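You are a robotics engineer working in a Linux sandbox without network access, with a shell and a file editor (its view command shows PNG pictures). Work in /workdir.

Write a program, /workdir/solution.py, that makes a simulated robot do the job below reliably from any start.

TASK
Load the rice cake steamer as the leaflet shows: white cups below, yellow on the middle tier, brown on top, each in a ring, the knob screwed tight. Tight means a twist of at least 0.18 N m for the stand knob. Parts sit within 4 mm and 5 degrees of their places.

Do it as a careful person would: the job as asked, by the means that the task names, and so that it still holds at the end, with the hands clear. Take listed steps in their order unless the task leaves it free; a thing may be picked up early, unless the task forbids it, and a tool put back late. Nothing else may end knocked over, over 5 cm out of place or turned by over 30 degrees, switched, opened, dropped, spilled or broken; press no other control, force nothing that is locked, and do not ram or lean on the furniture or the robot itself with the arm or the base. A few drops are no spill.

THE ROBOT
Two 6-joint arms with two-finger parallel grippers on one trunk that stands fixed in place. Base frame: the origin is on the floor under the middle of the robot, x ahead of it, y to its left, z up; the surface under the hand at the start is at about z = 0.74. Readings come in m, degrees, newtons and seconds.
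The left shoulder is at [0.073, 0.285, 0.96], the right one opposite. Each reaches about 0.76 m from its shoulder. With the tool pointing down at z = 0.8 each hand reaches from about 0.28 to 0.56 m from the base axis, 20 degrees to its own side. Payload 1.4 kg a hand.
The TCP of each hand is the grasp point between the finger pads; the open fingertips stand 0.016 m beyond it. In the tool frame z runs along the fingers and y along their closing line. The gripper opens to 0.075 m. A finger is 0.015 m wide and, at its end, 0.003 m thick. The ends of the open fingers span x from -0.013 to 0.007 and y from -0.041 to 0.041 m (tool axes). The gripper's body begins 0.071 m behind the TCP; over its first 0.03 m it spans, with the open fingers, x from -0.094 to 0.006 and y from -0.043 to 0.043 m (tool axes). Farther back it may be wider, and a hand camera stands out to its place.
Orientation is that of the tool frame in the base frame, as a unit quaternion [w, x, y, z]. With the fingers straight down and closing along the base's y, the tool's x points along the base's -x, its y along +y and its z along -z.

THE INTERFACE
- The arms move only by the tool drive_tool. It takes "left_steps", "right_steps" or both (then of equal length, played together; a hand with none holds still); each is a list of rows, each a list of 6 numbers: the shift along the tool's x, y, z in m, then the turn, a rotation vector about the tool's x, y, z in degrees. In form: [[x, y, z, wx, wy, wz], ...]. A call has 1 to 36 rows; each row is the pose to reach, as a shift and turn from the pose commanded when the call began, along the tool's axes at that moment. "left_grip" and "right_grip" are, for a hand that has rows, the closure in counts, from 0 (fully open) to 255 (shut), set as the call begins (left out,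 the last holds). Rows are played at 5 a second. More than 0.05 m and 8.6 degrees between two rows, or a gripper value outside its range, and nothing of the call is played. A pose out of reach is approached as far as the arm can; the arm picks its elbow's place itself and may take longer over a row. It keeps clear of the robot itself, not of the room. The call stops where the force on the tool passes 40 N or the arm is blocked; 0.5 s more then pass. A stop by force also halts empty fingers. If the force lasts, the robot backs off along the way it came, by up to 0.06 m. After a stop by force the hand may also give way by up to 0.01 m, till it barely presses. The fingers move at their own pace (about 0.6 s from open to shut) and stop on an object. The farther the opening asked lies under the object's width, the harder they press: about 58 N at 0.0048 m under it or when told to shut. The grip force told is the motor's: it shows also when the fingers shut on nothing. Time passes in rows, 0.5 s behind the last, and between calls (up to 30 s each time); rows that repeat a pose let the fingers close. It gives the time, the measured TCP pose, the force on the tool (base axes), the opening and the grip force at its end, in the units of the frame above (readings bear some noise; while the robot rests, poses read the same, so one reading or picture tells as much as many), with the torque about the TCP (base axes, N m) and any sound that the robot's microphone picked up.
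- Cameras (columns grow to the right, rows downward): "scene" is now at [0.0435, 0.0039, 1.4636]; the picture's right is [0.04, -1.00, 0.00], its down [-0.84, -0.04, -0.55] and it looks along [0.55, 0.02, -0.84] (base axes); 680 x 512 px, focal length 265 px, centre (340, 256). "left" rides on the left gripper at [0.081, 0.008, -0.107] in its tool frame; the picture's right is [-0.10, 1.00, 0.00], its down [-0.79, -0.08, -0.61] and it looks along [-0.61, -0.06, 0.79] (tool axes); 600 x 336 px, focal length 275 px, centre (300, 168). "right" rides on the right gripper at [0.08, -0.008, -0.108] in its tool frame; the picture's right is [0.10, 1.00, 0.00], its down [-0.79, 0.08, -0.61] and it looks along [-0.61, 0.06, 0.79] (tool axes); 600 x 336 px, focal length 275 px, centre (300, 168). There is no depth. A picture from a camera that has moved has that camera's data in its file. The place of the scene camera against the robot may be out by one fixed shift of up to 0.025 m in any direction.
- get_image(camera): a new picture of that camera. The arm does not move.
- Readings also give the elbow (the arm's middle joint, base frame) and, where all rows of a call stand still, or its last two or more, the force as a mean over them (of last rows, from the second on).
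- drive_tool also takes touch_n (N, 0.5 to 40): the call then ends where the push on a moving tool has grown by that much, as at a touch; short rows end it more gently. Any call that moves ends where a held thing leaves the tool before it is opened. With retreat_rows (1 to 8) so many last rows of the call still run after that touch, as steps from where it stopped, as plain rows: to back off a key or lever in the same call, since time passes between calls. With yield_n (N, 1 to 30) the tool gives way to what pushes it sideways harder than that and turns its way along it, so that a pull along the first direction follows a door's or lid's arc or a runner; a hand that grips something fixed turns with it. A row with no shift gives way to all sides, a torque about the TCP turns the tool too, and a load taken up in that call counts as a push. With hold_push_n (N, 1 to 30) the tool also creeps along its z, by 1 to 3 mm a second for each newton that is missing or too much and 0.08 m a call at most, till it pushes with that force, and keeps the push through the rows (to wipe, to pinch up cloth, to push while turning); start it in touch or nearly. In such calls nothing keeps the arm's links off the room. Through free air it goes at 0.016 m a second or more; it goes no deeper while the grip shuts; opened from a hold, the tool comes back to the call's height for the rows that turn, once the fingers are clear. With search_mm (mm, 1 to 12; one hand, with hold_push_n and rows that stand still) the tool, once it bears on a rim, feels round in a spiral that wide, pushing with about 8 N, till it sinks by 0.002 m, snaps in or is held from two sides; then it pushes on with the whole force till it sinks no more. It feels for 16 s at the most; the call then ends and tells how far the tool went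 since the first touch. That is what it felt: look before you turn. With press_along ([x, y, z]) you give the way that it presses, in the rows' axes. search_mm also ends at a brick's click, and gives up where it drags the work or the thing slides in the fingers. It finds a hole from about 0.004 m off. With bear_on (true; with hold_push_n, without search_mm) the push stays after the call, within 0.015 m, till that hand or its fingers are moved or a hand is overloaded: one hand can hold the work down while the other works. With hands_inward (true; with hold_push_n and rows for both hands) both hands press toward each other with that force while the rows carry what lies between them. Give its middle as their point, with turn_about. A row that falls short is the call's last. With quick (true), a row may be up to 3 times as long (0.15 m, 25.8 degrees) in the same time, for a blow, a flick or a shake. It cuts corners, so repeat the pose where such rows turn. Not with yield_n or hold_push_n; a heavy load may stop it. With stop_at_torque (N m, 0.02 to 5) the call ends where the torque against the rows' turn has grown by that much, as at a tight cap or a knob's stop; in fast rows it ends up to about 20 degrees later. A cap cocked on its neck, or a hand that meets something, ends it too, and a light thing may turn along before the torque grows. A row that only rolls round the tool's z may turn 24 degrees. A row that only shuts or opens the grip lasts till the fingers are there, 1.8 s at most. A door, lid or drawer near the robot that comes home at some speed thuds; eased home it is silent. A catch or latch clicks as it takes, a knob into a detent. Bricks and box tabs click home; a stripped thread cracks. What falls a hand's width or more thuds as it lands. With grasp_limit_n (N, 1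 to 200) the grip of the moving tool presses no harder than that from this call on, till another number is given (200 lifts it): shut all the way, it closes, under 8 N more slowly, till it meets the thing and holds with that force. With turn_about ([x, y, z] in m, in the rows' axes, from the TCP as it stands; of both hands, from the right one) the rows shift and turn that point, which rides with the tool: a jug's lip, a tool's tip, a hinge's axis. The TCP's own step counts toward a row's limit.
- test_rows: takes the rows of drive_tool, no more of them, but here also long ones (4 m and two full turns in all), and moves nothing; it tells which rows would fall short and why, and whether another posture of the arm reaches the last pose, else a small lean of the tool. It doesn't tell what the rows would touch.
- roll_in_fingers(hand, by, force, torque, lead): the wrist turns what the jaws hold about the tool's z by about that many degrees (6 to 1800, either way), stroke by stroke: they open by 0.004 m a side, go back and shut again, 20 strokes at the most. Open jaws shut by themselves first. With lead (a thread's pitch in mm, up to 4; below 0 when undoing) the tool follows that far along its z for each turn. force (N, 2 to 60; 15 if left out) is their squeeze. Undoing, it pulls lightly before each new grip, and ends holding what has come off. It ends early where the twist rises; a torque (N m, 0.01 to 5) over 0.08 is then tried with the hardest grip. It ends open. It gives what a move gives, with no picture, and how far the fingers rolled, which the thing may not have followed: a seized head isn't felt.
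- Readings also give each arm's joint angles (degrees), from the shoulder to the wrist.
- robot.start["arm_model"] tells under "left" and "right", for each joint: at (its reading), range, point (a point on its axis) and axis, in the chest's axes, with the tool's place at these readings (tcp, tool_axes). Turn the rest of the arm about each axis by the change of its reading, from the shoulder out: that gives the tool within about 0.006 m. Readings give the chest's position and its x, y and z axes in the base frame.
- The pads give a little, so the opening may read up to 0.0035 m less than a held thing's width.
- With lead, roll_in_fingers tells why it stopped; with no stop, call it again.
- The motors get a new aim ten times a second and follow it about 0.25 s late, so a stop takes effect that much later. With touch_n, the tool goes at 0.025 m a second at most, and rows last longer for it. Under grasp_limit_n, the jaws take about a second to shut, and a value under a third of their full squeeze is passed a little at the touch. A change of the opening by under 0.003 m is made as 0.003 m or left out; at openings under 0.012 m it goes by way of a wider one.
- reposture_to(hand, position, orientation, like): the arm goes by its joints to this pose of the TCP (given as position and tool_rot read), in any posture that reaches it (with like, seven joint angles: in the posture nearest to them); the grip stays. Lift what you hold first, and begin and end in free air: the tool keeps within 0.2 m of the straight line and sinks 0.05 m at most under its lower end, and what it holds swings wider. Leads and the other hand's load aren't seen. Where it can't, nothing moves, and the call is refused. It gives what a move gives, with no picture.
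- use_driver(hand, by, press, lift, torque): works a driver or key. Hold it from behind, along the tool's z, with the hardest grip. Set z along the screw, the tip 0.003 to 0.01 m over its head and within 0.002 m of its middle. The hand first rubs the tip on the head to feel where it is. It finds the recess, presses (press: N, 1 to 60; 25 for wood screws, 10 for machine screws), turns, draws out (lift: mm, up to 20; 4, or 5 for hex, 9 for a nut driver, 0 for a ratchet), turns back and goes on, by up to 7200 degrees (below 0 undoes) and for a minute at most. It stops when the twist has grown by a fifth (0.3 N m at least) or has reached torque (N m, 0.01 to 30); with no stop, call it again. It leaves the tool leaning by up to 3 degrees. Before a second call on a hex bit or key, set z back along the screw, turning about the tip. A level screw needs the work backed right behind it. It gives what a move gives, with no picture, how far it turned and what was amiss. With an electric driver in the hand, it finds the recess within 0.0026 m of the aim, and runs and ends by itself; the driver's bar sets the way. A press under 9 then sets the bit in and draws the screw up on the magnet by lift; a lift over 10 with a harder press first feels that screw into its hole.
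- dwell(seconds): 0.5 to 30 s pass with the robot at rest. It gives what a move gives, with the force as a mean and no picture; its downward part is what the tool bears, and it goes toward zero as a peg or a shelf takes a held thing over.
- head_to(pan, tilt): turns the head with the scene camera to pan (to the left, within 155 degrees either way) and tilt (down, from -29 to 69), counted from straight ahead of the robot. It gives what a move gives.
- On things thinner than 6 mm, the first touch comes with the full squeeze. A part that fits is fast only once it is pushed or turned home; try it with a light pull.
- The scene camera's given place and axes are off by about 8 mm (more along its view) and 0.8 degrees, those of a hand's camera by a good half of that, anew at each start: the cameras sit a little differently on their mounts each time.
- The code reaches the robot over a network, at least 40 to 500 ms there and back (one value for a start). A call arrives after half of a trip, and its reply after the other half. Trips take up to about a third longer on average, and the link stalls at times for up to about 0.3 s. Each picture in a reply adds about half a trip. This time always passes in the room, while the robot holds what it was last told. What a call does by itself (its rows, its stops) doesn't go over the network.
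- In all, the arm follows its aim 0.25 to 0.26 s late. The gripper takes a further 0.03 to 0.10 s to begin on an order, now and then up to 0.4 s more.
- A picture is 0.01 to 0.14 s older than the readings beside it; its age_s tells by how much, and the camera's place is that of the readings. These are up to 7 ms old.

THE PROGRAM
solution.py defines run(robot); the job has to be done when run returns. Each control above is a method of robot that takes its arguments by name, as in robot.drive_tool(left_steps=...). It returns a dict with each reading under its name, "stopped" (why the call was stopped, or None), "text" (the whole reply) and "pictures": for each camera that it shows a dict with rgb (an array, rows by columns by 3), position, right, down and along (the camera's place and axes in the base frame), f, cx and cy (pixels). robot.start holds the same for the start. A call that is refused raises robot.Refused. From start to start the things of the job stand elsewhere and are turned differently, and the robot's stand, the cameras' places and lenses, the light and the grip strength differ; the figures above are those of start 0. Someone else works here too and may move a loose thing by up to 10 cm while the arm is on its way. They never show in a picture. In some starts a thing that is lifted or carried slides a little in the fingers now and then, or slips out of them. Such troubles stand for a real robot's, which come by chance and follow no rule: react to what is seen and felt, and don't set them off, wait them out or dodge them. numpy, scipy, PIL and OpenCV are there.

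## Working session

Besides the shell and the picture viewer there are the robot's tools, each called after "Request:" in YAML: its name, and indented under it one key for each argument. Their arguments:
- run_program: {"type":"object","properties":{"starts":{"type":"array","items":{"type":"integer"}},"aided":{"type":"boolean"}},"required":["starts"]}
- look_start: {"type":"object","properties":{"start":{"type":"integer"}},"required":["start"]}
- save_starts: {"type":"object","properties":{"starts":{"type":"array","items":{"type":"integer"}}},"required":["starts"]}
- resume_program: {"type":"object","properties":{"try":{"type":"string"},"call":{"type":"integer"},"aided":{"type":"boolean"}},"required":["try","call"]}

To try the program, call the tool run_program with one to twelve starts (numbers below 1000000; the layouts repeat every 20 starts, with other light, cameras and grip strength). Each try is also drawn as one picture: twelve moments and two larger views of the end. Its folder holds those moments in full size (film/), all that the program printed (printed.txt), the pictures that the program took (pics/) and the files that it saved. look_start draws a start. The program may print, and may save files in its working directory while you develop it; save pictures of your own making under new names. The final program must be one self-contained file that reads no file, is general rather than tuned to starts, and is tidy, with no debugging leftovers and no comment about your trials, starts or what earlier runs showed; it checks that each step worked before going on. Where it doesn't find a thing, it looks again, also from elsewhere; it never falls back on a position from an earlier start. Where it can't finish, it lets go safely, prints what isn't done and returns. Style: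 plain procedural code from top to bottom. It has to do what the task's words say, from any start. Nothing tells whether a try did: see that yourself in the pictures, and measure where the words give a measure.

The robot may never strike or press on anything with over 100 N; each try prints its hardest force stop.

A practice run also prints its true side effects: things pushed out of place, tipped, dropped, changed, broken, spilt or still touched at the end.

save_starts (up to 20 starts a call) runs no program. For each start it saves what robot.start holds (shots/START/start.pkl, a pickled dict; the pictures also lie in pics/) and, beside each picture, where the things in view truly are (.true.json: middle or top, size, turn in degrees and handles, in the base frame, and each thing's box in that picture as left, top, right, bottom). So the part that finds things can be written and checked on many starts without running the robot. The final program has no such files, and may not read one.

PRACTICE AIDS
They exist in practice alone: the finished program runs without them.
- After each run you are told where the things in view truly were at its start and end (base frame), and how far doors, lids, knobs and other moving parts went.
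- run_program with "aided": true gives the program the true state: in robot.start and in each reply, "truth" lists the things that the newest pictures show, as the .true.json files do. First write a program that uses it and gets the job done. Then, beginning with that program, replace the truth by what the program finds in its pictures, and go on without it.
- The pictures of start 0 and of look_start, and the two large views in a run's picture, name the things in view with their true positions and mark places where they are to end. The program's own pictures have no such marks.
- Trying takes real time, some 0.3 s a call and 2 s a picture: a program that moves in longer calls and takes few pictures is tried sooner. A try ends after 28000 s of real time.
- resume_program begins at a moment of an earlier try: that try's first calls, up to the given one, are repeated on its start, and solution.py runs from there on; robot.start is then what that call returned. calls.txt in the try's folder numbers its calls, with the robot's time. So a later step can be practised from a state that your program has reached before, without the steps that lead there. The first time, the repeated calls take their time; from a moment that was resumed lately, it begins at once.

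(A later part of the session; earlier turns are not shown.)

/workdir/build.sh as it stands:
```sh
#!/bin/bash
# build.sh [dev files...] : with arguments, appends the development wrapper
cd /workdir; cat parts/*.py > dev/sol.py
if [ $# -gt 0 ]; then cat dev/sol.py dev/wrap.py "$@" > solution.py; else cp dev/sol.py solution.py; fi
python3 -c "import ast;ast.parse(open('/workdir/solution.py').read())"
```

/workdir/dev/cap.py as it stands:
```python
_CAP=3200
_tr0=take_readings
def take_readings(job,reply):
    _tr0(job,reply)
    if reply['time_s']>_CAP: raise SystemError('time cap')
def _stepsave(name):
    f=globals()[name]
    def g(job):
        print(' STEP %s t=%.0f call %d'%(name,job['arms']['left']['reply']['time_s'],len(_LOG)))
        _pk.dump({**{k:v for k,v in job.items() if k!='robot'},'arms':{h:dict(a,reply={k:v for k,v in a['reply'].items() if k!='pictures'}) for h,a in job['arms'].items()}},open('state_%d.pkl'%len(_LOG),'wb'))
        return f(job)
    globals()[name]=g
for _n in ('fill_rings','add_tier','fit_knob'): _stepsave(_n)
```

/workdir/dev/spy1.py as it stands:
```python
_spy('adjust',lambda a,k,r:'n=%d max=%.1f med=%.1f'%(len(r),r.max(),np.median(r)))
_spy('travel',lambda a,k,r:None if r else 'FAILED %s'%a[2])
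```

```bash
cd /workdir; sed -n '1,68p;88,185p' parts/50_calib.py; sed -n 1,164p parts/55_find.py; sed -n 232,240p parts/40_move.py
```

```text
# ---------------------------------------------------------------- the table, seen from the head

def table_map(view, z):
    """The picture laid out on the table's grid, as if all that it shows were at height z."""
    X, Y = np.meshgrid(GRID_X, GRID_Y, indexing="ij")
    return sample(view["rgb"], project(view, np.stack([X, Y, np.full(X.shape, z)], -1)))


def map_room(job, view):
    """Find the mat, the foot of the leaflet behind it and the limit to the right."""
    image = cv2.GaussianBlur(table_map(view, MAT_Z), (0, 0), 1)
    lit = image.mean(2) > 20
    job["cast"] = np.median(warmth(image)[lit & (warmth(image) < np.percentile(warmth(image)[lit], 3) + 0.2)]) + 0.66
    warm = warmth(image) - job["cast"]
    rows, columns = np.nonzero(ndimage.binary_opening((warm < -0.42) & lit, disc(4)))
    if len(rows) < 5000:
        return False
    blue = GRID_X[rows] + 1j * GRID_Y[columns]
    boxes = [(w, np.percentile((blue / w).real, [0.4, 99.6]), np.percentile((blue / w).imag, [0.2, 99.8]))
             for w in np.exp(1j * np.radians(np.arange(-15, 15.1, 0.5)))]
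    w, (near, far), (right, left) = min(boxes, key=lambda box: np.ptp(box[1]) * np.ptp(box[2]))
    grid = (GRID_X[:, None] + 1j * GRID_Y) / w
    job["mat"] = np.minimum.reduce([grid.real - near, far - grid.real, grid.imag - right, left - grid.imag])
    job["front"] = w, near
    job["wall"] = (w * (near + 1j * right)).imag - 0.3
    pale = (abs(warm) < 0.35) & lit & (grid.real > far + 0.02) & (grid.imag > right) & (grid.imag < left)
    pale = ndimage.binary_opening(ndimage.binary_closing(pale, disc(2)), np.ones((8, 35)))
    job["back"] = ndimage.minimum_filter1d(np.where(pale.any(0), GRID_X[pale.argmax(0)], 1.0), 41)
    return True


def mat_around(job, point):
    """How far the mat reaches all round a point; under 0 where the point is off it."""
    return job["mat"][abs(GRID_X - point[0]).argmin(), abs(GRID_Y - point[1]).argmin()]


def ground_under(job, point):
    return MAT_Z if mat_around(job, point) > 0 else TABLE_Z


def steel_discs(job, view, count):
    """The rough middles of the plates: grey discs on a coloured ground."""
    image = table_map(view, MAT_Z + 0.01)
    bright = image.mean(2) > 0.75 * np.median(image.mean(2)[job["mat"] > 0])
    grey = ((abs(warmth(image) - job["cast"]) < 0.3) & bright).astype(np.float32)
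    inner, outer = np.pad(disc(38), 12).astype(np.float32), disc(50).astype(np.float32)
    outer[np.pad(disc(45), 5) > 0] = 0
    score = cv2.filter2D(grey, -1, inner / inner.sum() - outer / outer.sum()) * (job["mat"] > -0.04)
    middles = []
    while len(middles) < count and score.max() > 0.4:
        i, j = np.unravel_index(score.argmax(), score.shape)
        middles.append(np.array([GRID_X[i], GRID_Y[j], MAT_Z + 0.01]))
        cv2.circle(score, (int(j), int(i)), 70, 0, -1)
    return middles


def post_contrast(view, middle):
    """How clearly a thin bar rises from a plate's middle."""
    foot, tip = project(view, middle + np.outer([0.06, 0.135], UP))
    across = np.array([tip[1] - foot[1], foot[0] - tip[0]]) / np.linalg.norm(tip - foot)
    unit = view["f"] * POST_R / np.linalg.norm(middle + 0.1 * UP - view["p"])
    strip = sample(view["rgb"], np.linspace(foot, tip, 24)[:, None] + np.outer(np.arange(-12, 13) * unit / 2, across))
    bend = np.linalg.norm(strip[:, 4:-4] - (strip[:, :-8] + strip[:, 8:]) / 2, axis=2)
    return float(np.percentile(bend[:, 4:-4], 30, axis=0).max())


# ---------------------------------------------------------------- calibration



def sighting(view, found, **labels):
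    """A plate's pose in the camera's axes, weighted by how well it is known."""
    to_camera = np.kron(np.eye(2), view["R"].T)
    cov = to_camera @ found["cov"] @ to_camera.T
    if "hand" in labels:
        cov += np.diag([0.0005] * 3 + [0.002] * 3) ** 2
    return dict(labels, p=view["R"].T @ (found["p"] - view["p"]), R=view["R"].T @ found["R"],
                weight=np.linalg.cholesky(np.linalg.inv(cov)).T)


def adjust(job, head, sightings, mounts, plates):
    """Fit the joints' offsets, the cameras' mounts and the plates' poses to all sightings."""
    def mount_of(hand, x):
        place, axes = job["arms"][hand]["told_mount"]
        return place + x[:3], from_rotvec(x[3:]) @ axes

    def misfit(x):
        arms, head_error, poses = dict(zip(HANDS, x[:38].reshape(2, 19))), x[38:44], x[44:].reshape(-1, 6)
        rows = []
        for seen in sightings:
            if "hand" in seen:
                p, R = real_forward(seen["hand"], arms[seen["hand"]], seen["q"])
                place, axes = mount_of(seen["hand"], arms[seen["hand"]][13:])
                p, R = p + R @ place, R @ axes
            else:
                p, R = head["p"] + head_error[:3], from_rotvec(head_error[3:]) @ head["R"]
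            pose = poses[seen["plate"]]
            plate = from_rotvec([*pose[3:5], 0]) @ turn(2, pose[5])
            plate = plate @ turn(2, 90 * np.round(bearing((plate.T @ R @ seen["R"])[:, 0]) / 90))
            twist = cv2.Rodrigues(R.T @ plate @ seen["R"].T)[0][:, 0]
            rows.append(seen["weight"] @ np.r_[R.T @ (pose[:3] - p) - seen["p"], twist])
        for hand, errors in arms.items():
            ahead = np.array([0.0, 30, 90, 60, 0, 0])
            (place, axes), (seen_place, seen_axes) = mount_of(hand, errors[13:]), mount_of(hand, mounts[hand])
            rows += [(errors[:10] - USUAL_ERRORS) / ERROR_SPREADS, errors[16:] / 0.4,
                     (real_forward(hand, errors, ahead)[0] - forward(hand, ahead)[0]) / 0.003,
                     ((FINGERTIPS - place) @ axes - (FINGERTIPS - seen_place) @ seen_axes).ravel() / 0.0004]
        rows += [head_error / [0.015, 0.015, 0.015, 0.7, 0.7, 0.7],
                 (poses[0, 2:5] - [MAT_Z + STAND_PLATE_H, 0, 0]) / [0.0005, 0.05, 0.05]]
        return np.concatenate(rows)

    start = np.concatenate([np.r_[job["arms"][h]["errors"], mounts[h]] for h in HANDS] + [job["head_error"]]
                           + [np.r_[plate["p"], 0, 0, bearing(plate["R"][:, 0])] for plate in plates])
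    scale = np.concatenate([[1] * 10 + [0.003] * 6 + [1] * 3] * 2 + [[0.003] * 3 + [1] * 3] * (1 + len(plates)))
    x = least_squares(misfit, start, x_scale=scale, max_nfev=8).x
    fit = least_squares(misfit, x, x_scale=scale, loss="soft_l1", f_scale=2, max_nfev=8)
    for hand, errors in zip(HANDS, fit.x[:38].reshape(2, 19)):
        job["arms"][hand].update(errors=errors[:13], mount=mount_of(hand, errors[13:]))
    job["head_error"] = fit.x[38:44]
    for plate, pose in zip(plates, fit.x[44:].reshape(-1, 6)):
        plate.update(p=pose[:3], R=from_rotvec([*pose[3:5], 0]) @ turn(2, pose[5]))
    return np.linalg.norm(fit.fun[:6 * len(sightings)].reshape(-1, 6), axis=1)


def calibrate(job):
    """Find the plates, and use them to learn where the hands and cameras really are."""
    job["head_error"] = np.zeros(6)
    for arm in job["arms"].values():
        park(job, arm)
        arm.update(errors=np.zeros(13), mount=arm["told_mount"])
    head = look_from_head(job)
    middles = steel_discs(job, head, 3) if map_room(job, head) else []
    if len(middles) < 3:
        return False
    middles.sort(key=lambda middle: -post_contrast(head, middle))
    plates, sightings = [], []
    for index, middle in enumerate(middles):
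        p = onto_plane(head, project(head, middle), MAT_Z + (PLATE_THICK if index else STAND_PLATE_H))
        plates.append({"kind": "tier", "p": p, "R": np.eye(3)})
        seen = find_plate(head, p, reach=0.02)
        if seen:
            sightings.append(sighting(head, seen, plate=index))
            plates[-1]["R"] = seen["R"]
    job.update(top=plates[0], things=plates[1:], doubt=0.035,
               clutter=[(*plates[0]["p"][:2], 0.03, MAT_Z + 0.17), ANY_LOOSE_THING])
    mounts = {}
    for hand, arm in job["arms"].items():
        views = [make_view(job["robot"].start["pictures"][hand])]
        tour = [(0, -50, 0), (0, 0, 25), (0, 50, 0), (0, 0, -10)] + [(1, -60, 10), (2, 60, -10)] * (hand == "left")
        for index, heading, tilt in tour:
            pose = viewpoint(job, arm, plates[index]["p"], 0.24, heading, tilt)
            if pose is not None and travel(job, arm, pose):
                views.append(look(job, arm))
                for number, plate in enumerate(plates):
                    seen = find_plate(views[-1], plate["p"], reach=0.08, least=9)
                    if seen:
                        sightings.append(sighting(views[-1], seen, plate=number, hand=hand, q=views[-1]["q"]))
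        park(job, arm)
        mounts[hand], contrast = find_mount(arm, views)
        if contrast < 0.1 or sum(seen.get("hand") == hand for seen in sightings) < 2:
            return False
    misses = adjust(job, head, sightings, mounts, plates)
    job.update(doubt=0.022, clutter=[])
    return misses.max() < 12 and map_room(job, look_from_head(job))


# ---------------------------------------------------------------- finding the loose things

def on_table(job):
    """The part of the grid where loose things can be."""
    grid = np.dstack(np.meshgrid(GRID_X, GRID_Y, indexing="ij"))
    return (job["mat"] > -0.25) & (grid[..., 0] < job["back"] - 0.02) & (from_front(job, grid) > -0.035)


def batter_colour(view, cup):
    """The colour inside a cup, or None where it is no batter's."""
    inside = cup["p"] + np.vstack([circle(r, 0, 12) for r in (0.004, 0.009, 0.014)]) @ cup["R"].T
    rgb = sample(view["rgb"], project(view, inside)[None])[0] + 6
    tints = np.log(rgb[:, :2] / rgb[:, 1:]) * [2, 1]
    gaps = np.linalg.norm(TINTS * [2, 1] - np.median(tints, 0), axis=2).min(0)
    uneven = np.percentile(np.linalg.norm(tints - np.median(tints, 0), axis=1), 70)
    too_dark = gaps.argmin() == 0 and np.median(rgb) < 0.9 * np.median(view["rgb"])
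    return None if gaps.min() + 2 * uneven > 0.7 or too_dark else COLOURS[gaps.argmin()]


def darkness(view, knobs):
    """How much darker the picture is at each of these places than all round it."""
    def brightness(radius):
        return sample(view["rgb"].max(2) + 5, project(view, knobs[:, None] + circle(radius, -0.012, 10)))

    inside, around = np.percentile(brightness(0.006), 40, axis=1), np.percentile(brightness(0.034), 35, axis=1)
    return 1 - inside / np.maximum(around, 1)


def resting_poses(job, height):
    """Every pose in which a thing can stand: on the mat, on the table, or leaning over the mat's edge."""
    X, Y = np.meshgrid(GRID_X, GRID_Y, indexing="ij")
    mat, outward = job["mat"], -np.dstack(np.gradient(job["mat"], GRID))
    centres, axes = [], []
    for where, z, slope in ((mat > -0.01, MAT_Z, 0), (mat < -0.01, TABLE_Z, 0), (abs(mat + 0.02) < 0.025, 0.745, 0.38)):
        where &= on_table(job)
        centres.append(np.c_[X[where], Y[where], np.full(where.sum(), z + height)])
        axes.append(np.c_[slope * outward[where], np.ones(where.sum())])
    axes = np.vstack(axes)
    return np.vstack(centres), axes / np.linalg.norm(axes, axis=1)[:, None]


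def in_sight(job, view, points):
    """Which of the points lie in the picture, and neither on a plate nor behind the loaded stand."""
    pixels, seen = project(view, points), in_picture(view, points, 8)
    for tier in job["things"]:
        if tier["kind"] == "tier":
            seen &= np.hypot(*(points - tier["p"]).T[:2]) > PLATE_R + 0.005
    for z in np.linspace(MAT_Z + 0.025, job["top"]["p"][2] + (CUP_H if job["filled"] else 0.008), 4):
        seen &= np.hypot(*(onto_plane(view, pixels, z) - job["top"]["p"]).T[:2]) > PLATE_R
    return seen


def table_poses(job, view, kind):
    """The resting poses of a cup or the knob that a picture could show."""
    centres, axes = resting_poses(job, HEIGHTS[kind])
    seen = in_sight(job, view, centres)
    return centres[seen], axes[seen]


def stand_poses(job):
    """Poses in which a cup may come to rest on the top plate, clear of the filled rings: upright or leaning."""
    g = np.arange(-0.09, 0.09, 0.003)
    places = job["top"]["p"] + np.array([(x, y, CUP_H) for x in g for y in g if 0.025 < np.hypot(x, y) < 0.09])
    for ring in job["filled"]:
        places = places[np.hypot(*(places - ring_place(job, ring)).T[:2]) > 0.03]
    axes = np.vstack([UP, circle(0.3, 0.954, 8), circle(0.6, 0.8, 10)])
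    centres = np.vstack([places + UP * (0.001 + 0.017 * np.hypot(*axis[:2])) for axis in axes])
    return centres, np.repeat(axes, len(places), 0)


def find_loose(view, kind, centres, axes):
    """The cups or knobs that a picture seems to show in or near any of these poses, the likeliest first."""
    from_hand = "q" in view
    seen = facing(view, centres, axes) > SIDE_ON
    seen &= np.linalg.norm(view["p"] - centres, axis=1) < (0.4 if from_hand else 1.5)
    centres, axes, found = centres[seen], axes[seen], []
    marks = np.full(len(centres) + 1, -1.0)
    for i in range(0, len(centres), 8000):
        part = slice(i, min(i + 8000, len(centres)))
        marks[part] = outline_marks(view, kind, centres[part], axes[part], from_hand, 24)
        if kind == "knob":
            marks[part] *= np.clip(darkness(view, centres[part]) / 0.4, 0, 1)
    for _ in range(22 if kind == "cup" else 4):
        best = marks.argmax()
        if marks[best] < 0.15:
            break
        marks[:-1][np.hypot(*(centres - centres[best]).T[:2]) < 0.04] = -1
        thing = fit_outline(view, kind, centres[best], axes_along(axes[best]), 0.003, 3 if axes[best, 2] > 0.99 else 8)
        thing["colour"] = batter_colour(view, thing) if kind == "cup" else None
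        if (thing["colour"] or kind == "knob") and shows_batter(view, thing["p"], thing["R"]):
            found.append(thing)
    return sorted(found, key=lambda thing: -thing["mark"])


def beyond_fingers(view, points):
    """Which points are close to a hand's camera, in the part of its picture that the hand does not cover."""
    inside = in_picture(view, points, 20) & (project(view, points)[:, 1] < view["c"][1] - 15)
    return inside & (np.linalg.norm(view["p"] - points, axis=1) < 0.33)


def find_leaning(job, view):
    """An unlisted cup that a close picture shows leaning away from the camera, its batter out of sight, or None."""
    centres, axes = table_poses(job, view, "cup")
    fit = beyond_fingers(view, centres) & (facing(view, centres, axes) < 2 * SIDE_ON) & (axes[:, 2] < 0.99)
    for cup in loose(job, "cup"):
        fit &= np.hypot(*(centres - cup["p"]).T[:2]) > 0.04
    if not fit.any():
        return None
    best = np.flatnonzero(fit)[whole_parts(view, centres[fit], axes[fit], True, 12)[0].mean(2).min(0).argmax()]
    cup = fit_outline(view, "cup", centres[best], axes_along(axes[best]), 0.003, 8, whole=True)
    return cup if cup["mark"] > FAIR and part_marks(view, cup).min() > 0.2 else None


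def known_cups(job):
    """Where cups stand that cannot be fallen ones mistaken: those in the rings, and those that show a strong colour."""
    coloured = [cup for colour in COLOURS[1:] for cup in loose(job, "cup", colour)]
    standing = [cup["p"] for cup in coloured if not cup.get("lost") and not is_fallen(cup)]
    return standing + [ring_place(job, ring) for ring in job["filled"]]


def find_fallen_cup(job, view):
    """The clearest cup on its side or upside down in a close picture, on the table or the top plate, or None."""
    X, Y = np.meshgrid(GRID_X[::2], GRID_Y[::2], indexing="ij")
    mat, plate = job["mat"][::2, ::2], job["top"]["p"]
    ground = np.where(mat > 0, MAT_Z, TABLE_Z)
    ground[np.hypot(X - plate[0], Y - plate[1]) < PLATE_R] = plate[2] + 0.002
    places = np.dstack([X, Y, ground + CUP_H / 2])[on_table(job)[::2, ::2]]
    places = places[beyond_fingers(view, places)]
    for known in known_cups(job):
        places = places[np.hypot(*(places - known).T[:2]) > 0.034]
    places = places[in_sight(job, view, places + 0.007 * UP) | (places[:, 2] > MAT_Z + 0.025)]
    if len(places) == 0:
        return None
    small = {"rgb": cv2.pyrDown(view["rgb"]), "f": view["f"] / 2, "c": view["c"] / 2, "p": view["p"], "R": view["R"]}
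    found = []
    for axes, lift, tries in ((circle(0.983, 0.182, 16), 0.007, 8), (circle(0.01, -1, 1), 0, 4)):
        rims = places + lift * UP + CUP_H / 2 * axes[:, None]
        marks = np.array([whole_marks(small, "cup", centres, axis, True, 12) for centres, axis in zip(rims, axes)])
        for _ in range(tries):
            way, best = np.unravel_index(marks.argmax(), marks.shape)
            marks[:, np.hypot(*(places - places[best]).T[:2]) < 0.025] = -1
            cup = fit_outline(view, "cup", rims[way, best], axes_along(axes[way]), 0.003, 8 if lift else 4)
            rim, foot, *sides = part_marks(view, cup)
            whole = cup["mark"] > FAIR and min(rim, foot, max(sides) - 0.1) > 0.25
            alone = all(flat_distance(middle_of(cup), known) > 0.03 for known in known_cups(job))
            if whole and alone and cup["R"][:, 2] @ axes[way] > 0.95:
                upright = onto_plane(view, project(view, middle_of(cup)), places[best, 2]) + CUP_H / 2 * UP
                if cup["mark"] > fit_outline(view, "cup", upright, np.eye(3), [0.008, 0.008, 0.004], 2)["mark"] - 0.03:
                    found.append(cup)
    return max(found, key=lambda cup: cup["mark"], default=None)


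def find_fallen_knob(job, view):
    """The knob, if a close picture shows it much more clearly on its side or upside down than upright, or None."""
    found = []
    for seen in find_loose(view, "knob", *table_poses(job, view, "knob"))[:2]:
        middle = onto_plane(view, project(view, middle_of(seen)), ground_under(job, seen["p"]) + KNOB_H / 2 + 0.001)
        upright, *fallen = [fit_outline(view, "knob", middle + KNOB_H / 2 * axis, axes_along(axis),
                                        [0.004, 0.004, 0.001], 9, whole=True)
                            for axis in np.vstack([UP, circle(0.01, -1, 1), circle(0.99, 0.14, 8)])]
        found += [knob for knob in fallen if is_fallen(knob) and knob["mark"] > max(FAIR, upright["mark"] + 0.07)]
    return max(found, key=lambda knob: knob["mark"], default=None)


def look_from_head(job):
    view = make_view(job["robot"].get_image(camera="scene")["pictures"]["scene"])
    return dict(view, p=view["p"] + job["head_error"][:3], R=from_rotvec(job["head_error"][3:]) @ view["R"])


def park(job, arm):
    return np.linalg.norm(true_pose(arm)[:3] - PARK[arm["hand"]][:3]) < 0.03 or travel(job, arm, PARK[arm["hand"]])
```

```bash
cd /workdir; cp -r parts tmp/parts_run051; ./build.sh dev/spy1.py dev/spy2.py dev/cap.py dev/e21.py
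```

```text
(no output)
```

Request:
run_program:
  starts: [189,109,191,184,188,192,197,195,186,193,198,199]
  aided: true

```text
start 189: the program ran to its end; ended at 1476 s after 676 calls; force stops 0; side effects: none; picture: runs/051_start189/film.png
truly, at the start (base frame, m): steamer stand middle [0.365, 0.053, 0.829], turned -90.0 degrees; white batter cup middle [0.195, -0.241, 0.764], turned -41.0 degrees; white batter cup middle [0.266, -0.127, 0.764], turned 143.0 degrees; white batter cup middle [0.458, -0.175, 0.764], turned 128.0 degrees; white batter cup middle [0.44, -0.252, 0.764], turned 90.0 degrees; steamer tier middle [0.42, 0.253, 0.771], turned -70.0 degrees; yellow batter cup middle [0.418, -0.336, 0.764], turned 19.0 degrees; yellow batter cup middle [0.345, -0.332, 0.764], turned 90.0 degrees; yellow batter cup middle [0.345, -0.172, 0.764], turned 90.0 degrees; yellow batter cup middle [0.37, -0.263, 0.764], turned 17.0 degrees; steamer tier middle [0.27, 0.388, 0.771], turned -50.0 degrees; brown batter cup middle [0.272, -0.344, 0.764], turned -129.0 degrees; brown batter cup middle [0.376, -0.096, 0.764], turned 157.0 degrees; brown batter cup middle [0.471, -0.078, 0.764], turned 62.0 degrees; brown batter cup middle [0.369, -0.414, 0.754], turned -97.0 degrees; stand knob middle [0.222, 0.066, 0.762], turned 74.0 degrees
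truly, at the end (base frame, m): steamer stand middle [0.365, 0.053, 0.829], turned -90.0 degrees; white batter cup middle [0.328, 0.018, 0.785], turned 116.0 degrees; white batter cup middle [0.402, 0.015, 0.785], turned 108.0 degrees; steamer tier middle [0.365, 0.053, 0.873], turned -89.0 degrees; yellow batter cup middle [0.401, 0.017, 0.827], turned -7.0 degrees; steamer tier middle [0.365, 0.053, 0.831], turned -180.0 degrees; brown batter cup middle [0.328, 0.089, 0.869], turned 28.0 degrees; brown batter cup middle [0.401, 0.091, 0.869], turned -33.0 degrees; brown batter cup middle [0.33, 0.016, 0.869], turned 89.0 degrees; brown batter cup middle [0.403, 0.018, 0.869], turned -88.0 degrees; stand knob middle [0.365, 0.053, 0.906], turned 135.0 degrees; green napkin middle [0.538, -0.514, 0.763], its own corners [[0.553, -0.517, 0.741], [0.571, -0.41, 0.741], [0.506, -0.445, 0.754], [0.521, -0.633, 0.741]], 23% lying open
The steamer is loaded and its knob is tight.

start 109: the program ran to its end; ended at 1145 s after 599 calls; force stops 0; side effects: none; picture: runs/051_start109/film.png
truly, at the start (base frame, m): steamer stand middle [0.365, 0.053, 0.829], turned -90.0 degrees; white batter cup middle [0.195, -0.241, 0.764], turned -41.0 degrees; white batter cup middle [0.266, -0.127, 0.764], turned 143.0 degrees; white batter cup middle [0.458, -0.175, 0.764], turned 128.0 degrees; white batter cup middle [0.44, -0.252, 0.764], turned 90.0 degrees; steamer tier middle [0.42, 0.253, 0.771], turned -70.0 degrees; yellow batter cup middle [0.418, -0.336, 0.764], turned 19.0 degrees; yellow batter cup middle [0.345, -0.332, 0.764], turned 90.0 degrees; yellow batter cup middle [0.345, -0.172, 0.764], turned 90.0 degrees; yellow batter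 cup middle [0.37, -0.263, 0.764], turned 17.0 degrees; steamer tier middle [0.27, 0.388, 0.771], turned -50.0 degrees; brown batter cup middle [0.272, -0.344, 0.764], turned -129.0 degrees; brown batter cup middle [0.376, -0.096, 0.764], turned 157.0 degrees; brown batter cup middle [0.471, -0.078, 0.764], turned 62.0 degrees; brown batter cup middle [0.369, -0.414, 0.754], turned -97.0 degrees; stand knob middle [0.222, 0.066, 0.762], turned 74.0 degrees
truly, at the end (base frame, m): steamer stand middle [0.365, 0.053, 0.829], turned -90.0 degrees; white batter cup middle [0.4, 0.016, 0.785], turned 80.0 degrees; steamer tier middle [0.364, 0.053, 0.831], turned -90.0 degrees; steamer tier middle [0.364, 0.054, 0.873], turned -180.0 degrees; brown batter cup middle [0.4, 0.018, 0.869], turned -67.0 degrees; brown batter cup middle [0.399, 0.091, 0.869], turned -33.0 degrees; brown batter cup middle [0.328, 0.091, 0.869], turned -58.0 degrees; brown batter cup middle [0.326, 0.018, 0.869], turned -26.0 degrees; stand knob middle [0.365, 0.053, 0.906], turned 71.0 degrees; green napkin middle [0.538, -0.513, 0.763], its own corners [[0.553, -0.517, 0.741], [0.571, -0.41, 0.741], [0.506, -0.445, 0.754], [0.521, -0.633, 0.741]], 23% lying open
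The steamer is loaded and its knob is tight.

start 191: the program ran to its end; ended at 1131 s after 623 calls; force stops 0; side effects: none; picture: runs/051_start191/film.png
truly, at the start (base frame, m): steamer stand middle [0.378, 0.058, 0.829], turned 5.0 degrees; white batter cup middle [0.23, -0.235, 0.764], turned -84.0 degrees; white batter cup middle [0.253, -0.069, 0.764], turned 91.0 degrees; white batter cup middle [0.418, -0.169, 0.764], turned 167.0 degrees; white batter cup middle [0.485, -0.224, 0.764], turned -85.0 degrees; steamer tier middle [0.415, 0.28, 0.771], turned -69.0 degrees; yellow batter cup middle [0.472, -0.297, 0.764], turned 88.0 degrees; yellow batter cup middle [0.354, -0.306, 0.764], turned 91.0 degrees; yellow batter cup middle [0.35, -0.146, 0.764], turned 91.0 degrees; yellow batter cup middle [0.352, -0.226, 0.764], turned 91.0 degrees; steamer tier middle [0.262, 0.412, 0.771], turned -49.0 degrees; brown batter cup middle [0.259, -0.309, 0.764], turned 91.0 degrees; brown batter cup middle [0.216, 0.063, 0.764], turned -149.0 degrees; brown batter cup middle [0.443, -0.064, 0.764], turned 91.0 degrees; brown batter cup middle [0.201, -0.167, 0.764], turned 10.0 degrees; stand knob middle [0.258, 0.205, 0.762], turned -124.0 degrees
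truly, at the end (base frame, m): steamer stand middle [0.379, 0.058, 0.829], turned 5.0 degrees; white batter cup middle [0.418, 0.026, 0.785], turned 151.0 degrees; steamer tier middle [0.379, 0.058, 0.873], turned -85.0 degrees; steamer tier middle [0.379, 0.058, 0.831], turned -175.0 degrees; brown batter cup middle [0.418, 0.025, 0.869], turned 159.0 degrees; brown batter cup middle [0.346, 0.018, 0.869], turned -122.0 degrees; brown batter cup middle [0.413, 0.098, 0.869], turned 33.0 degrees; brown batter cup middle [0.34, 0.091, 0.869], turned 179.0 degrees; stand knob middle [0.379, 0.058, 0.906], turned -129.0 degrees; green napkin middle [0.538, -0.464, 0.763], its own corners [[0.553, -0.467, 0.741], [0.571, -0.36, 0.741], [0.506, -0.395, 0.754], [0.521, -0.583, 0.741]], 23% lying open
The steamer is loaded and its knob is tight.

start 184: the program ran to its end; ended at 1260 s after 621 calls; force stops 0; side effects: none; picture: runs/051_start184/film.png
truly, at the start (base frame, m): steamer stand middle [0.369, 0.057, 0.829], turned -89.0 degrees; white batter cup middle [0.254, -0.238, 0.764], turned -167.0 degrees; white batter cup middle [0.216, -0.126, 0.764], turned -122.0 degrees; white batter cup middle [0.447, -0.167, 0.764], turned 91.0 degrees; white batter cup middle [0.479, -0.252, 0.764], turned 161.0 degrees; steamer tier middle [0.421, 0.257, 0.771], turned -69.0 degrees; yellow batter cup middle [0.493, -0.331, 0.764], turned 165.0 degrees; yellow batter cup middle [0.355, -0.329, 0.764], turned 91.0 degrees; yellow batter cup middle [0.352, -0.169, 0.764], turned 91.0 degrees; yellow batter cup middle [0.353, -0.249, 0.764], turned 91.0 degrees; steamer tier middle [0.269, 0.39, 0.771], turned -49.0 degrees; brown batter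 cup middle [0.202, -0.358, 0.764], turned -75.0 degrees; brown batter cup middle [0.214, -0.015, 0.764], turned -129.0 degrees; brown batter cup middle [0.486, -0.079, 0.764], turned -134.0 degrees; brown batter cup middle [0.366, -0.416, 0.754], turned 44.0 degrees; stand knob middle [0.277, 0.172, 0.762], turned 102.0 degrees
truly, at the end (base frame, m): steamer stand middle [0.369, 0.057, 0.829], turned -89.0 degrees; white batter cup middle [0.405, 0.02, 0.785], turned 136.0 degrees; steamer tier middle [0.368, 0.057, 0.831], turned -91.0 degrees; yellow batter cup middle [0.331, 0.093, 0.827], turned 171.0 degrees; steamer tier middle [0.368, 0.057, 0.873], turned 179.0 degrees; brown batter cup middle [0.331, 0.095, 0.869], turned 91.0 degrees; brown batter cup middle [0.405, 0.021, 0.869], turned -171.0 degrees; brown batter cup middle [0.33, 0.022, 0.869], turned -112.0 degrees; brown batter cup middle [0.404, 0.094, 0.869], turned 114.0 degrees; stand knob middle [0.369, 0.057, 0.906], turned -29.0 degrees; green napkin middle [0.538, -0.514, 0.763], its own corners [[0.553, -0.517, 0.741], [0.571, -0.41, 0.741], [0.506, -0.445, 0.754], [0.521, -0.633, 0.741]], 23% lying open
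The steamer is loaded and its knob is tight.

start 188: the program ran to its end; ended at 1174 s after 584 calls; force stops 0; side effects: none; picture: runs/051_start188/film.png
truly, at the start (base frame, m): steamer stand middle [0.415, 0.053, 0.829], turned -90.0 degrees; white batter cup middle [0.249, -0.264, 0.764], turned 155.0 degrees; white batter cup middle [0.269, 0.084, 0.764], turned -131.0 degrees; white batter cup middle [0.49, -0.172, 0.764], turned 90.0 degrees; white batter cup middle [0.49, -0.252, 0.764], turned 90.0 degrees; steamer tier middle [0.47, 0.253, 0.771], turned -70.0 degrees; yellow batter cup middle [0.49, -0.332, 0.764], turned 90.0 degrees; yellow batter cup middle [0.371, -0.347, 0.764], turned -22.0 degrees; yellow batter cup middle [0.395, -0.172, 0.764], turned 90.0 degrees; yellow batter cup middle [0.326, -0.259, 0.764], turned 87.0 degrees; steamer tier middle [0.32, 0.388, 0.771], turned -50.0 degrees; brown batter cup middle [0.299, -0.358, 0.764], turned -6.0 degrees; brown batter cup middle [0.398, -0.104, 0.764], turned -84.0 degrees; brown batter cup middle [0.58, -0.289, 0.759], turned -39.0 degrees; brown batter cup middle [0.3, -0.172, 0.764], turned 90.0 degrees; stand knob middle [0.267, 0.009, 0.762], turned 44.0 degrees
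truly, at the end (base frame, m): steamer stand middle [0.415, 0.053, 0.829], turned -90.0 degrees; white batter cup middle [0.377, 0.018, 0.785], turned -172.0 degrees; white batter cup middle [0.451, 0.018, 0.785], turned 70.0 degrees; steamer tier middle [0.415, 0.053, 0.831], turned -90.0 degrees; yellow batter cup middle [0.45, 0.016, 0.827], turned 64.0 degrees; steamer tier middle [0.415, 0.053, 0.873], turned -89.0 degrees; brown batter cup middle [0.377, 0.015, 0.869], turned 52.0 degrees; brown batter cup middle [0.45, 0.091, 0.869], turned -2.0 degrees; brown batter cup middle [0.376, 0.089, 0.869], turned -38.0 degrees; brown batter cup middle [0.451, 0.018, 0.869], turned 118.0 degrees; stand knob middle [0.415, 0.053, 0.906], turned 37.0 degrees; green napkin middle [0.588, -0.514, 0.763], its own corners [[0.603, -0.517, 0.741], [0.621, -0.41, 0.741], [0.556, -0.445, 0.754], [0.571, -0.633, 0.741]], 23% lying open
The steamer is loaded and its knob is tight.

start 192: the program ran to its end; ended at 1390 s after 684 calls; force stops 0; side effects: none; picture: runs/051_start192/film.png
truly, at the start (base frame, m): steamer stand middle [0.465, 0.253, 0.829], turned -90.0 degrees; white batter cup middle [0.302, -0.045, 0.764], turned 158.0 degrees; white batter cup middle [0.291, 0.122, 0.764], turned -79.0 degrees; white batter cup middle [0.559, 0.016, 0.764], turned 11.0 degrees; white batter cup middle [0.54, -0.052, 0.764], turned 90.0 degrees; steamer tier middle [0.52, 0.453, 0.771], turned -70.0 degrees; yellow batter cup middle [0.546, -0.166, 0.764], turned -109.0 degrees; yellow batter cup middle [0.455, -0.124, 0.764], turned -64.0 degrees; yellow batter cup middle [0.445, 0.028, 0.764], turned 90.0 degrees; yellow batter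 cup middle [0.463, -0.041, 0.764], turned 147.0 degrees; steamer tier middle [0.388, 0.678, 0.771], turned 85.0 degrees; brown batter cup middle [0.35, -0.132, 0.764], turned 90.0 degrees; brown batter cup middle [0.403, 0.112, 0.764], turned -11.0 degrees; brown batter cup middle [0.54, 0.108, 0.764], turned 90.0 degrees; brown batter cup middle [0.35, 0.028, 0.764], turned 90.0 degrees; stand knob middle [0.285, 0.225, 0.762], turned -8.0 degrees
truly, at the end (base frame, m): steamer stand middle [0.464, 0.253, 0.829], turned -89.0 degrees; white batter cup middle [0.427, 0.217, 0.785], turned -128.0 degrees; steamer tier middle [0.464, 0.253, 0.831], turned -91.0 degrees; yellow batter cup middle [0.426, 0.215, 0.827], turned -139.0 degrees; steamer tier middle [0.464, 0.253, 0.873], turned -1.0 degrees; brown batter cup middle [0.5, 0.216, 0.869], turned 106.0 degrees; brown batter cup middle [0.427, 0.215, 0.869], turned 36.0 degrees; brown batter cup middle [0.501, 0.288, 0.869], turned 141.0 degrees; brown batter cup middle [0.428, 0.29, 0.869], turned 87.0 degrees; stand knob middle [0.464, 0.253, 0.906], turned 2.0 degrees
The steamer is loaded and its knob is tight.

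start 197: the program ran to its end; ended at 1827 s after 858 calls; force stops 0; side effects: none; picture: runs/051_start197/film.png
truly, at the start (base frame, m): steamer stand middle [0.515, 0.103, 0.829], turned -90.0 degrees; white batter cup middle [0.395, -0.225, 0.764], turned -67.0 degrees; white batter cup middle [0.367, 0.17, 0.764], turned -31.0 degrees; white batter cup middle [0.59, -0.122, 0.764], turned 90.0 degrees; white batter cup middle [0.59, -0.202, 0.764], turned 90.0 degrees; steamer tier middle [0.57, 0.303, 0.771], turned -70.0 degrees; yellow batter cup middle [0.582, -0.312, 0.764], turned -61.0 degrees; yellow batter cup middle [0.495, -0.282, 0.764], turned 90.0 degrees; yellow batter cup middle [0.495, -0.122, 0.764], turned 90.0 degrees; yellow batter cup middle [0.495, -0.202, 0.764], turned 90.0 degrees; steamer tier middle [0.42, 0.438, 0.771], turned -50.0 degrees; brown batter cup middle [0.346, -0.314, 0.764], turned -78.0 degrees; brown batter cup middle [0.363, -0.048, 0.764], turned 28.0 degrees; brown batter cup middle [0.662, -0.065, 0.764], turned -91.0 degrees; brown batter cup middle [0.368, -0.136, 0.764], turned -98.0 degrees; stand knob middle [0.367, 0.269, 0.762], turned -113.0 degrees
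truly, at the end (base frame, m): steamer stand middle [0.515, 0.108, 0.829], turned -90.0 degrees; white batter cup middle [0.479, 0.071, 0.785], turned -29.0 degrees; white batter cup middle [0.551, 0.073, 0.785], turned -55.0 degrees; steamer tier middle [0.516, 0.108, 0.831], turned -90.0 degrees; yellow batter cup middle [0.479, 0.072, 0.827], turned 129.0 degrees; yellow batter cup middle [0.551, 0.071, 0.827], turned 90.0 degrees; steamer tier middle [0.515, 0.109, 0.873], turned -95.0 degrees; brown batter cup middle [0.474, 0.075, 0.869], turned -35.0 degrees; brown batter cup middle [0.553, 0.142, 0.869], turned 111.0 degrees; brown batter cup middle [0.48, 0.149, 0.869], turned -75.0 degrees; brown batter cup middle [0.547, 0.07, 0.869], turned -70.0 degrees; stand knob middle [0.515, 0.108, 0.906], turned -160.0 degrees
shift 43 58 level 0 0 [0.515 0.104] aim [0.58  0.104] got [0.574 0.104] ease 0.11
shift 58 72 level 0 0 [0.574 0.104] aim [0.532 0.122] got [0.529 0.124] ease 0.51
shift 226 241 level 0 4 [0.53  0.124] aim [0.59  0.099] got [0.582 0.105] ease -0.00
shift 241 259 level 0 4 [0.582 0.105] aim [0.54  0.122] got [0.532 0.124] ease 0.57
shift 292 307 level 1 0 [0.532 0.123] aim [0.578 0.077] got [0.574 0.08 ] ease 0.04
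shift 307 323 level 1 0 [0.574 0.08 ] aim [0.532 0.097] got [0.528 0.1  ] ease 0.46
shift 470 491 level 1 4 [0.528 0.101] aim [0.588 0.076] got [0.514 0.109] ease 0.85
shift 524 537 level 2 0 [0.514 0.109] aim [0.579 0.109] got [0.515 0.109] ease 0.85
shift 649 664 level 2 4 [0.514 0.109] aim [0.579 0.109] got [0.514 0.11 ] ease 1.00
shift 838 849 level 2 4 [0.514 0.11 ] aim [0.579 0.11 ] got [0.514 0.11 ] ease 1.00
The steamer is loaded and its knob is tight.

start 195: the program ran to its end; ended at 1598 s after 783 calls; force stops 0; side effects: none; picture: runs/051_start195/film.png
truly, at the start (base frame, m): steamer stand middle [0.507, 0.059, 0.829], turned -88.0 degrees; white batter cup middle [0.402, -0.249, 0.764], turned 92.0 degrees; white batter cup middle [0.35, 0.083, 0.764], turned 174.0 degrees; white batter cup middle [0.589, -0.163, 0.764], turned 92.0 degrees; white batter cup middle [0.592, -0.243, 0.764], turned 92.0 degrees; steamer tier middle [0.556, 0.261, 0.771], turned -68.0 degrees; yellow batter cup middle [0.577, -0.33, 0.764], turned -144.0 degrees; yellow batter cup middle [0.499, -0.326, 0.764], turned 92.0 degrees; yellow batter cup middle [0.494, -0.166, 0.764], turned 92.0 degrees; yellow batter cup middle [0.484, -0.263, 0.764], turned -93.0 degrees; steamer tier middle [0.402, 0.391, 0.771], turned -48.0 degrees; brown batter cup middle [0.404, -0.329, 0.764], turned 92.0 degrees; brown batter cup middle [0.518, -0.092, 0.764], turned 23.0 degrees; brown batter cup middle [0.679, -0.272, 0.76], turned 123.0 degrees; brown batter cup middle [0.399, -0.169, 0.764], turned 92.0 degrees; stand knob middle [0.378, 0.183, 0.762], turned 1.0 degrees
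truly, at the end (base frame, m): steamer stand middle [0.507, 0.06, 0.829], turned -88.0 degrees; white batter cup middle [0.471, 0.021, 0.785], turned 136.0 degrees; white batter cup middle [0.544, 0.024, 0.785], turned 144.0 degrees; steamer tier middle [0.507, 0.06, 0.831], turned -89.0 degrees; yellow batter cup middle [0.544, 0.025, 0.827], turned -156.0 degrees; yellow batter cup middle [0.47, 0.023, 0.827], turned 112.0 degrees; steamer tier middle [0.507, 0.06, 0.873], turned -91.0 degrees; brown batter cup middle [0.469, 0.023, 0.869], turned 135.0 degrees; brown batter cup middle [0.47, 0.098, 0.869], turned -43.0 degrees; brown batter cup middle [0.543, 0.096, 0.869], turned 111.0 degrees; brown batter cup middle [0.542, 0.023, 0.869], turned 117.0 degrees; stand knob middle [0.507, 0.06, 0.906], turned -37.0 degrees
The steamer is loaded and its knob is tight.

start 186: the program ran to its end; ended at 1599 s after 754 calls; force stops 0; side effects: none; picture: runs/051_start186/film.png
truly, at the start (base frame, m): steamer stand middle [0.558, 0.195, 0.829], turned -89.0 degrees; white batter cup middle [0.365, -0.102, 0.764], turned -8.0 degrees; white batter cup middle [0.342, 0.149, 0.764], turned 39.0 degrees; white batter cup middle [0.576, -0.018, 0.764], turned 90.0 degrees; white batter cup middle [0.576, -0.098, 0.764], turned 90.0 degrees; steamer tier middle [0.555, 0.407, 0.771], turned -70.0 degrees; yellow batter cup middle [0.629, -0.19, 0.764], turned -142.0 degrees; yellow batter cup middle [0.463, -0.201, 0.764], turned 177.0 degrees; yellow batter cup middle [0.454, -0.271, 0.754], turned 82.0 degrees; yellow batter cup middle [0.5, -0.132, 0.764], turned 178.0 degrees; steamer tier middle [0.405, 0.542, 0.771], turned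 -50.0 degrees; brown batter cup middle [0.353, -0.169, 0.764], turned -11.0 degrees; brown batter cup middle [0.43, 0.057, 0.764], turned -156.0 degrees; brown batter cup middle [0.636, 0.047, 0.764], turned 100.0 degrees; brown batter cup middle [0.39, -0.034, 0.764], turned -168.0 degrees; stand knob middle [0.336, 0.216, 0.762], turned 36.0 degrees
truly, at the end (base frame, m): steamer stand middle [0.557, 0.197, 0.829], turned -88.0 degrees; white batter cup middle [0.521, 0.159, 0.785], turned 140.0 degrees; steamer tier middle [0.557, 0.197, 0.831], turned -87.0 degrees; yellow batter cup middle [0.522, 0.159, 0.827], turned -131.0 degrees; steamer tier middle [0.557, 0.197, 0.873], turned -87.0 degrees; brown batter cup middle [0.596, 0.164, 0.869], turned 4.0 degrees; brown batter cup middle [0.521, 0.159, 0.869], turned -109.0 degrees; brown batter cup middle [0.518, 0.233, 0.869], turned 101.0 degrees; brown batter cup middle [0.591, 0.237, 0.869], turned -113.0 degrees; stand knob middle [0.557, 0.197, 0.906], turned 8.0 degrees
The steamer is loaded and its knob is tight.

start 193: the program ran to its end; ended at 1372 s after 704 calls; force stops 0; side effects: none; picture: runs/051_start193/film.png
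truly, at the start (base frame, m): steamer stand middle [0.415, 0.103, 0.829], turned -90.0 degrees; white batter cup middle [0.325, -0.214, 0.764], turned -162.0 degrees; white batter cup middle [0.353, -0.039, 0.764], turned -111.0 degrees; white batter cup middle [0.5, -0.132, 0.764], turned 161.0 degrees; white batter cup middle [0.252, -0.2, 0.764], turned 163.0 degrees; steamer tier middle [0.47, 0.303, 0.771], turned -70.0 degrees; yellow batter cup middle [0.53, -0.271, 0.764], turned 12.0 degrees; yellow batter cup middle [0.436, -0.252, 0.764], turned -33.0 degrees; yellow batter cup middle [0.421, -0.349, 0.754], turned 73.0 degrees; yellow batter cup middle [0.395, -0.178, 0.764], turned -78.0 degrees; steamer tier middle [0.32, 0.438, 0.771], turned -50.0 degrees; brown batter cup middle [0.249, -0.294, 0.764], turned 107.0 degrees; brown batter cup middle [0.29, 0.188, 0.764], turned -104.0 degrees; brown batter cup middle [0.542, -0.049, 0.764], turned -37.0 degrees; brown batter cup middle [0.3, -0.122, 0.764], turned 90.0 degrees; stand knob middle [0.284, 0.262, 0.762], turned 138.0 degrees
truly, at the end (base frame, m): steamer stand middle [0.415, 0.103, 0.829], turned -90.0 degrees; white batter cup middle [0.451, 0.068, 0.785], turned -151.0 degrees; steamer tier middle [0.415, 0.103, 0.873], turned -91.0 degrees; steamer tier middle [0.415, 0.103, 0.831], turned 179.0 degrees; brown batter cup middle [0.381, 0.141, 0.869], turned -169.0 degrees; brown batter cup middle [0.452, 0.138, 0.869], turned -131.0 degrees; brown batter cup middle [0.377, 0.066, 0.869], turned -17.0 degrees; brown batter cup middle [0.45, 0.065, 0.869], turned 119.0 degrees; stand knob middle [0.415, 0.103, 0.906], turned 127.0 degrees; green napkin middle [0.588, -0.464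, 0.763], its own corners [[0.603, -0.467, 0.741], [0.621, -0.36, 0.741], [0.556, -0.395, 0.754], [0.571, -0.583, 0.741]], 23% lying open
The steamer is loaded and its knob is tight.

start 198: the program ran to its end; ended at 1838 s after 811 calls; force stops 0; side effects: none; picture: runs/051_start198/film.png
truly, at the start (base frame, m): steamer stand middle [0.465, 0.053, 0.829], turned -90.0 degrees; white batter cup middle [0.297, -0.253, 0.764], turned 20.0 degrees; white batter cup middle [0.329, -0.069, 0.764], turned 74.0 degrees; white batter cup middle [0.54, -0.172, 0.764], turned 90.0 degrees; white batter cup middle [0.55, -0.259, 0.764], turned 121.0 degrees; steamer tier middle [0.52, 0.253, 0.771], turned -70.0 degrees; yellow batter cup middle [0.378, -0.363, 0.764], turned 81.0 degrees; yellow batter cup middle [0.462, -0.365, 0.764], turned 151.0 degrees; yellow batter cup middle [0.445, -0.172, 0.764], turned 90.0 degrees; yellow batter cup middle [0.476, -0.261, 0.764], turned -9.0 degrees; steamer tier middle [0.37, 0.388, 0.771], turned -50.0 degrees; brown batter cup middle [0.304, -0.345, 0.764], turned 158.0 degrees; brown batter cup middle [0.454, -0.102, 0.764], turned -142.0 degrees; brown batter cup middle [0.549, -0.081, 0.764], turned -93.0 degrees; brown batter cup middle [0.316, -0.163, 0.764], turned -16.0 degrees; stand knob middle [0.282, 0.119, 0.762], turned 113.0 degrees
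truly, at the end (base frame, m): steamer stand middle [0.465, 0.053, 0.829], turned -90.0 degrees; white batter cup middle [0.501, 0.018, 0.785], turned 103.0 degrees; white batter cup middle [0.429, 0.015, 0.785], turned 116.0 degrees; steamer tier middle [0.464, 0.053, 0.831], turned -90.0 degrees; yellow batter cup middle [0.501, 0.016, 0.827], turned -104.0 degrees; yellow batter cup middle [0.427, 0.016, 0.827], turned 26.0 degrees; steamer tier middle [0.464, 0.053, 0.873], turned -89.0 degrees; brown batter cup middle [0.501, 0.018, 0.869], turned -58.0 degrees; brown batter cup middle [0.427, 0.014, 0.869], turned -106.0 degrees; brown batter cup middle [0.426, 0.089, 0.869], turned -124.0 degrees; brown batter cup middle [0.499, 0.09, 0.869], turned 50.0 degrees; stand knob middle [0.465, 0.053, 0.906], turned 57.0 degrees
The steamer is loaded and its knob is tight.

start 199: the program ran to its end; ended at 1328 s after 717 calls; force stops 1, the hardest at 40 N; side effects: none; picture: runs/051_start199/film.png
truly, at the start (base frame, m): steamer stand middle [0.53, 0.138, 0.829], turned -91.0 degrees; white batter cup middle [0.361, -0.156, 0.764], turned -121.0 degrees; white batter cup middle [0.284, 0.067, 0.764], turned 74.0 degrees; white batter cup middle [0.503, -0.314, 0.754], turned -179.0 degrees; white batter cup middle [0.535, -0.148, 0.764], turned 90.0 degrees; steamer tier middle [0.511, 0.357, 0.771], turned -70.0 degrees; yellow batter cup middle [0.535, -0.228, 0.764], turned 90.0 degrees; yellow batter cup middle [0.44, -0.228, 0.764], turned 90.0 degrees; yellow batter cup middle [0.416, -0.07, 0.764], turned 103.0 degrees; yellow batter cup middle [0.44, -0.148, 0.764], turned 90.0 degrees; steamer tier middle [0.361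, 0.491, 0.771], turned -50.0 degrees; brown batter cup middle [0.296, -0.248, 0.764], turned -26.0 degrees; brown batter cup middle [0.439, 0.012, 0.764], turned 90.0 degrees; brown batter cup middle [0.634, -0.151, 0.754], turned -81.0 degrees; brown batter cup middle [0.344, -0.069, 0.764], turned 90.0 degrees; stand knob middle [0.272, 0.239, 0.762], turned -108.0 degrees
truly, at the end (base frame, m): steamer stand middle [0.53, 0.138, 0.829], turned -91.0 degrees; white batter cup middle [0.565, 0.101, 0.785], turned -108.0 degrees; white batter cup middle [0.492, 0.102, 0.785], turned 123.0 degrees; steamer tier middle [0.53, 0.138, 0.831], turned -90.0 degrees; yellow batter cup middle [0.492, 0.102, 0.827], turned 123.0 degrees; yellow batter cup middle [0.566, 0.102, 0.827], turned 106.0 degrees; steamer tier middle [0.53, 0.138, 0.873], turned -91.0 degrees; brown batter cup middle [0.491, 0.103, 0.869], turned 45.0 degrees; brown batter cup middle [0.565, 0.101, 0.869], turned 104.0 degrees; brown batter cup middle [0.493, 0.176, 0.869], turned -59.0 degrees; brown batter cup middle [0.567, 0.173, 0.869], turned -179.0 degrees; stand knob middle [0.53, 0.138, 0.906], turned -53.0 degrees
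The steamer is loaded and its knob is tight.
```

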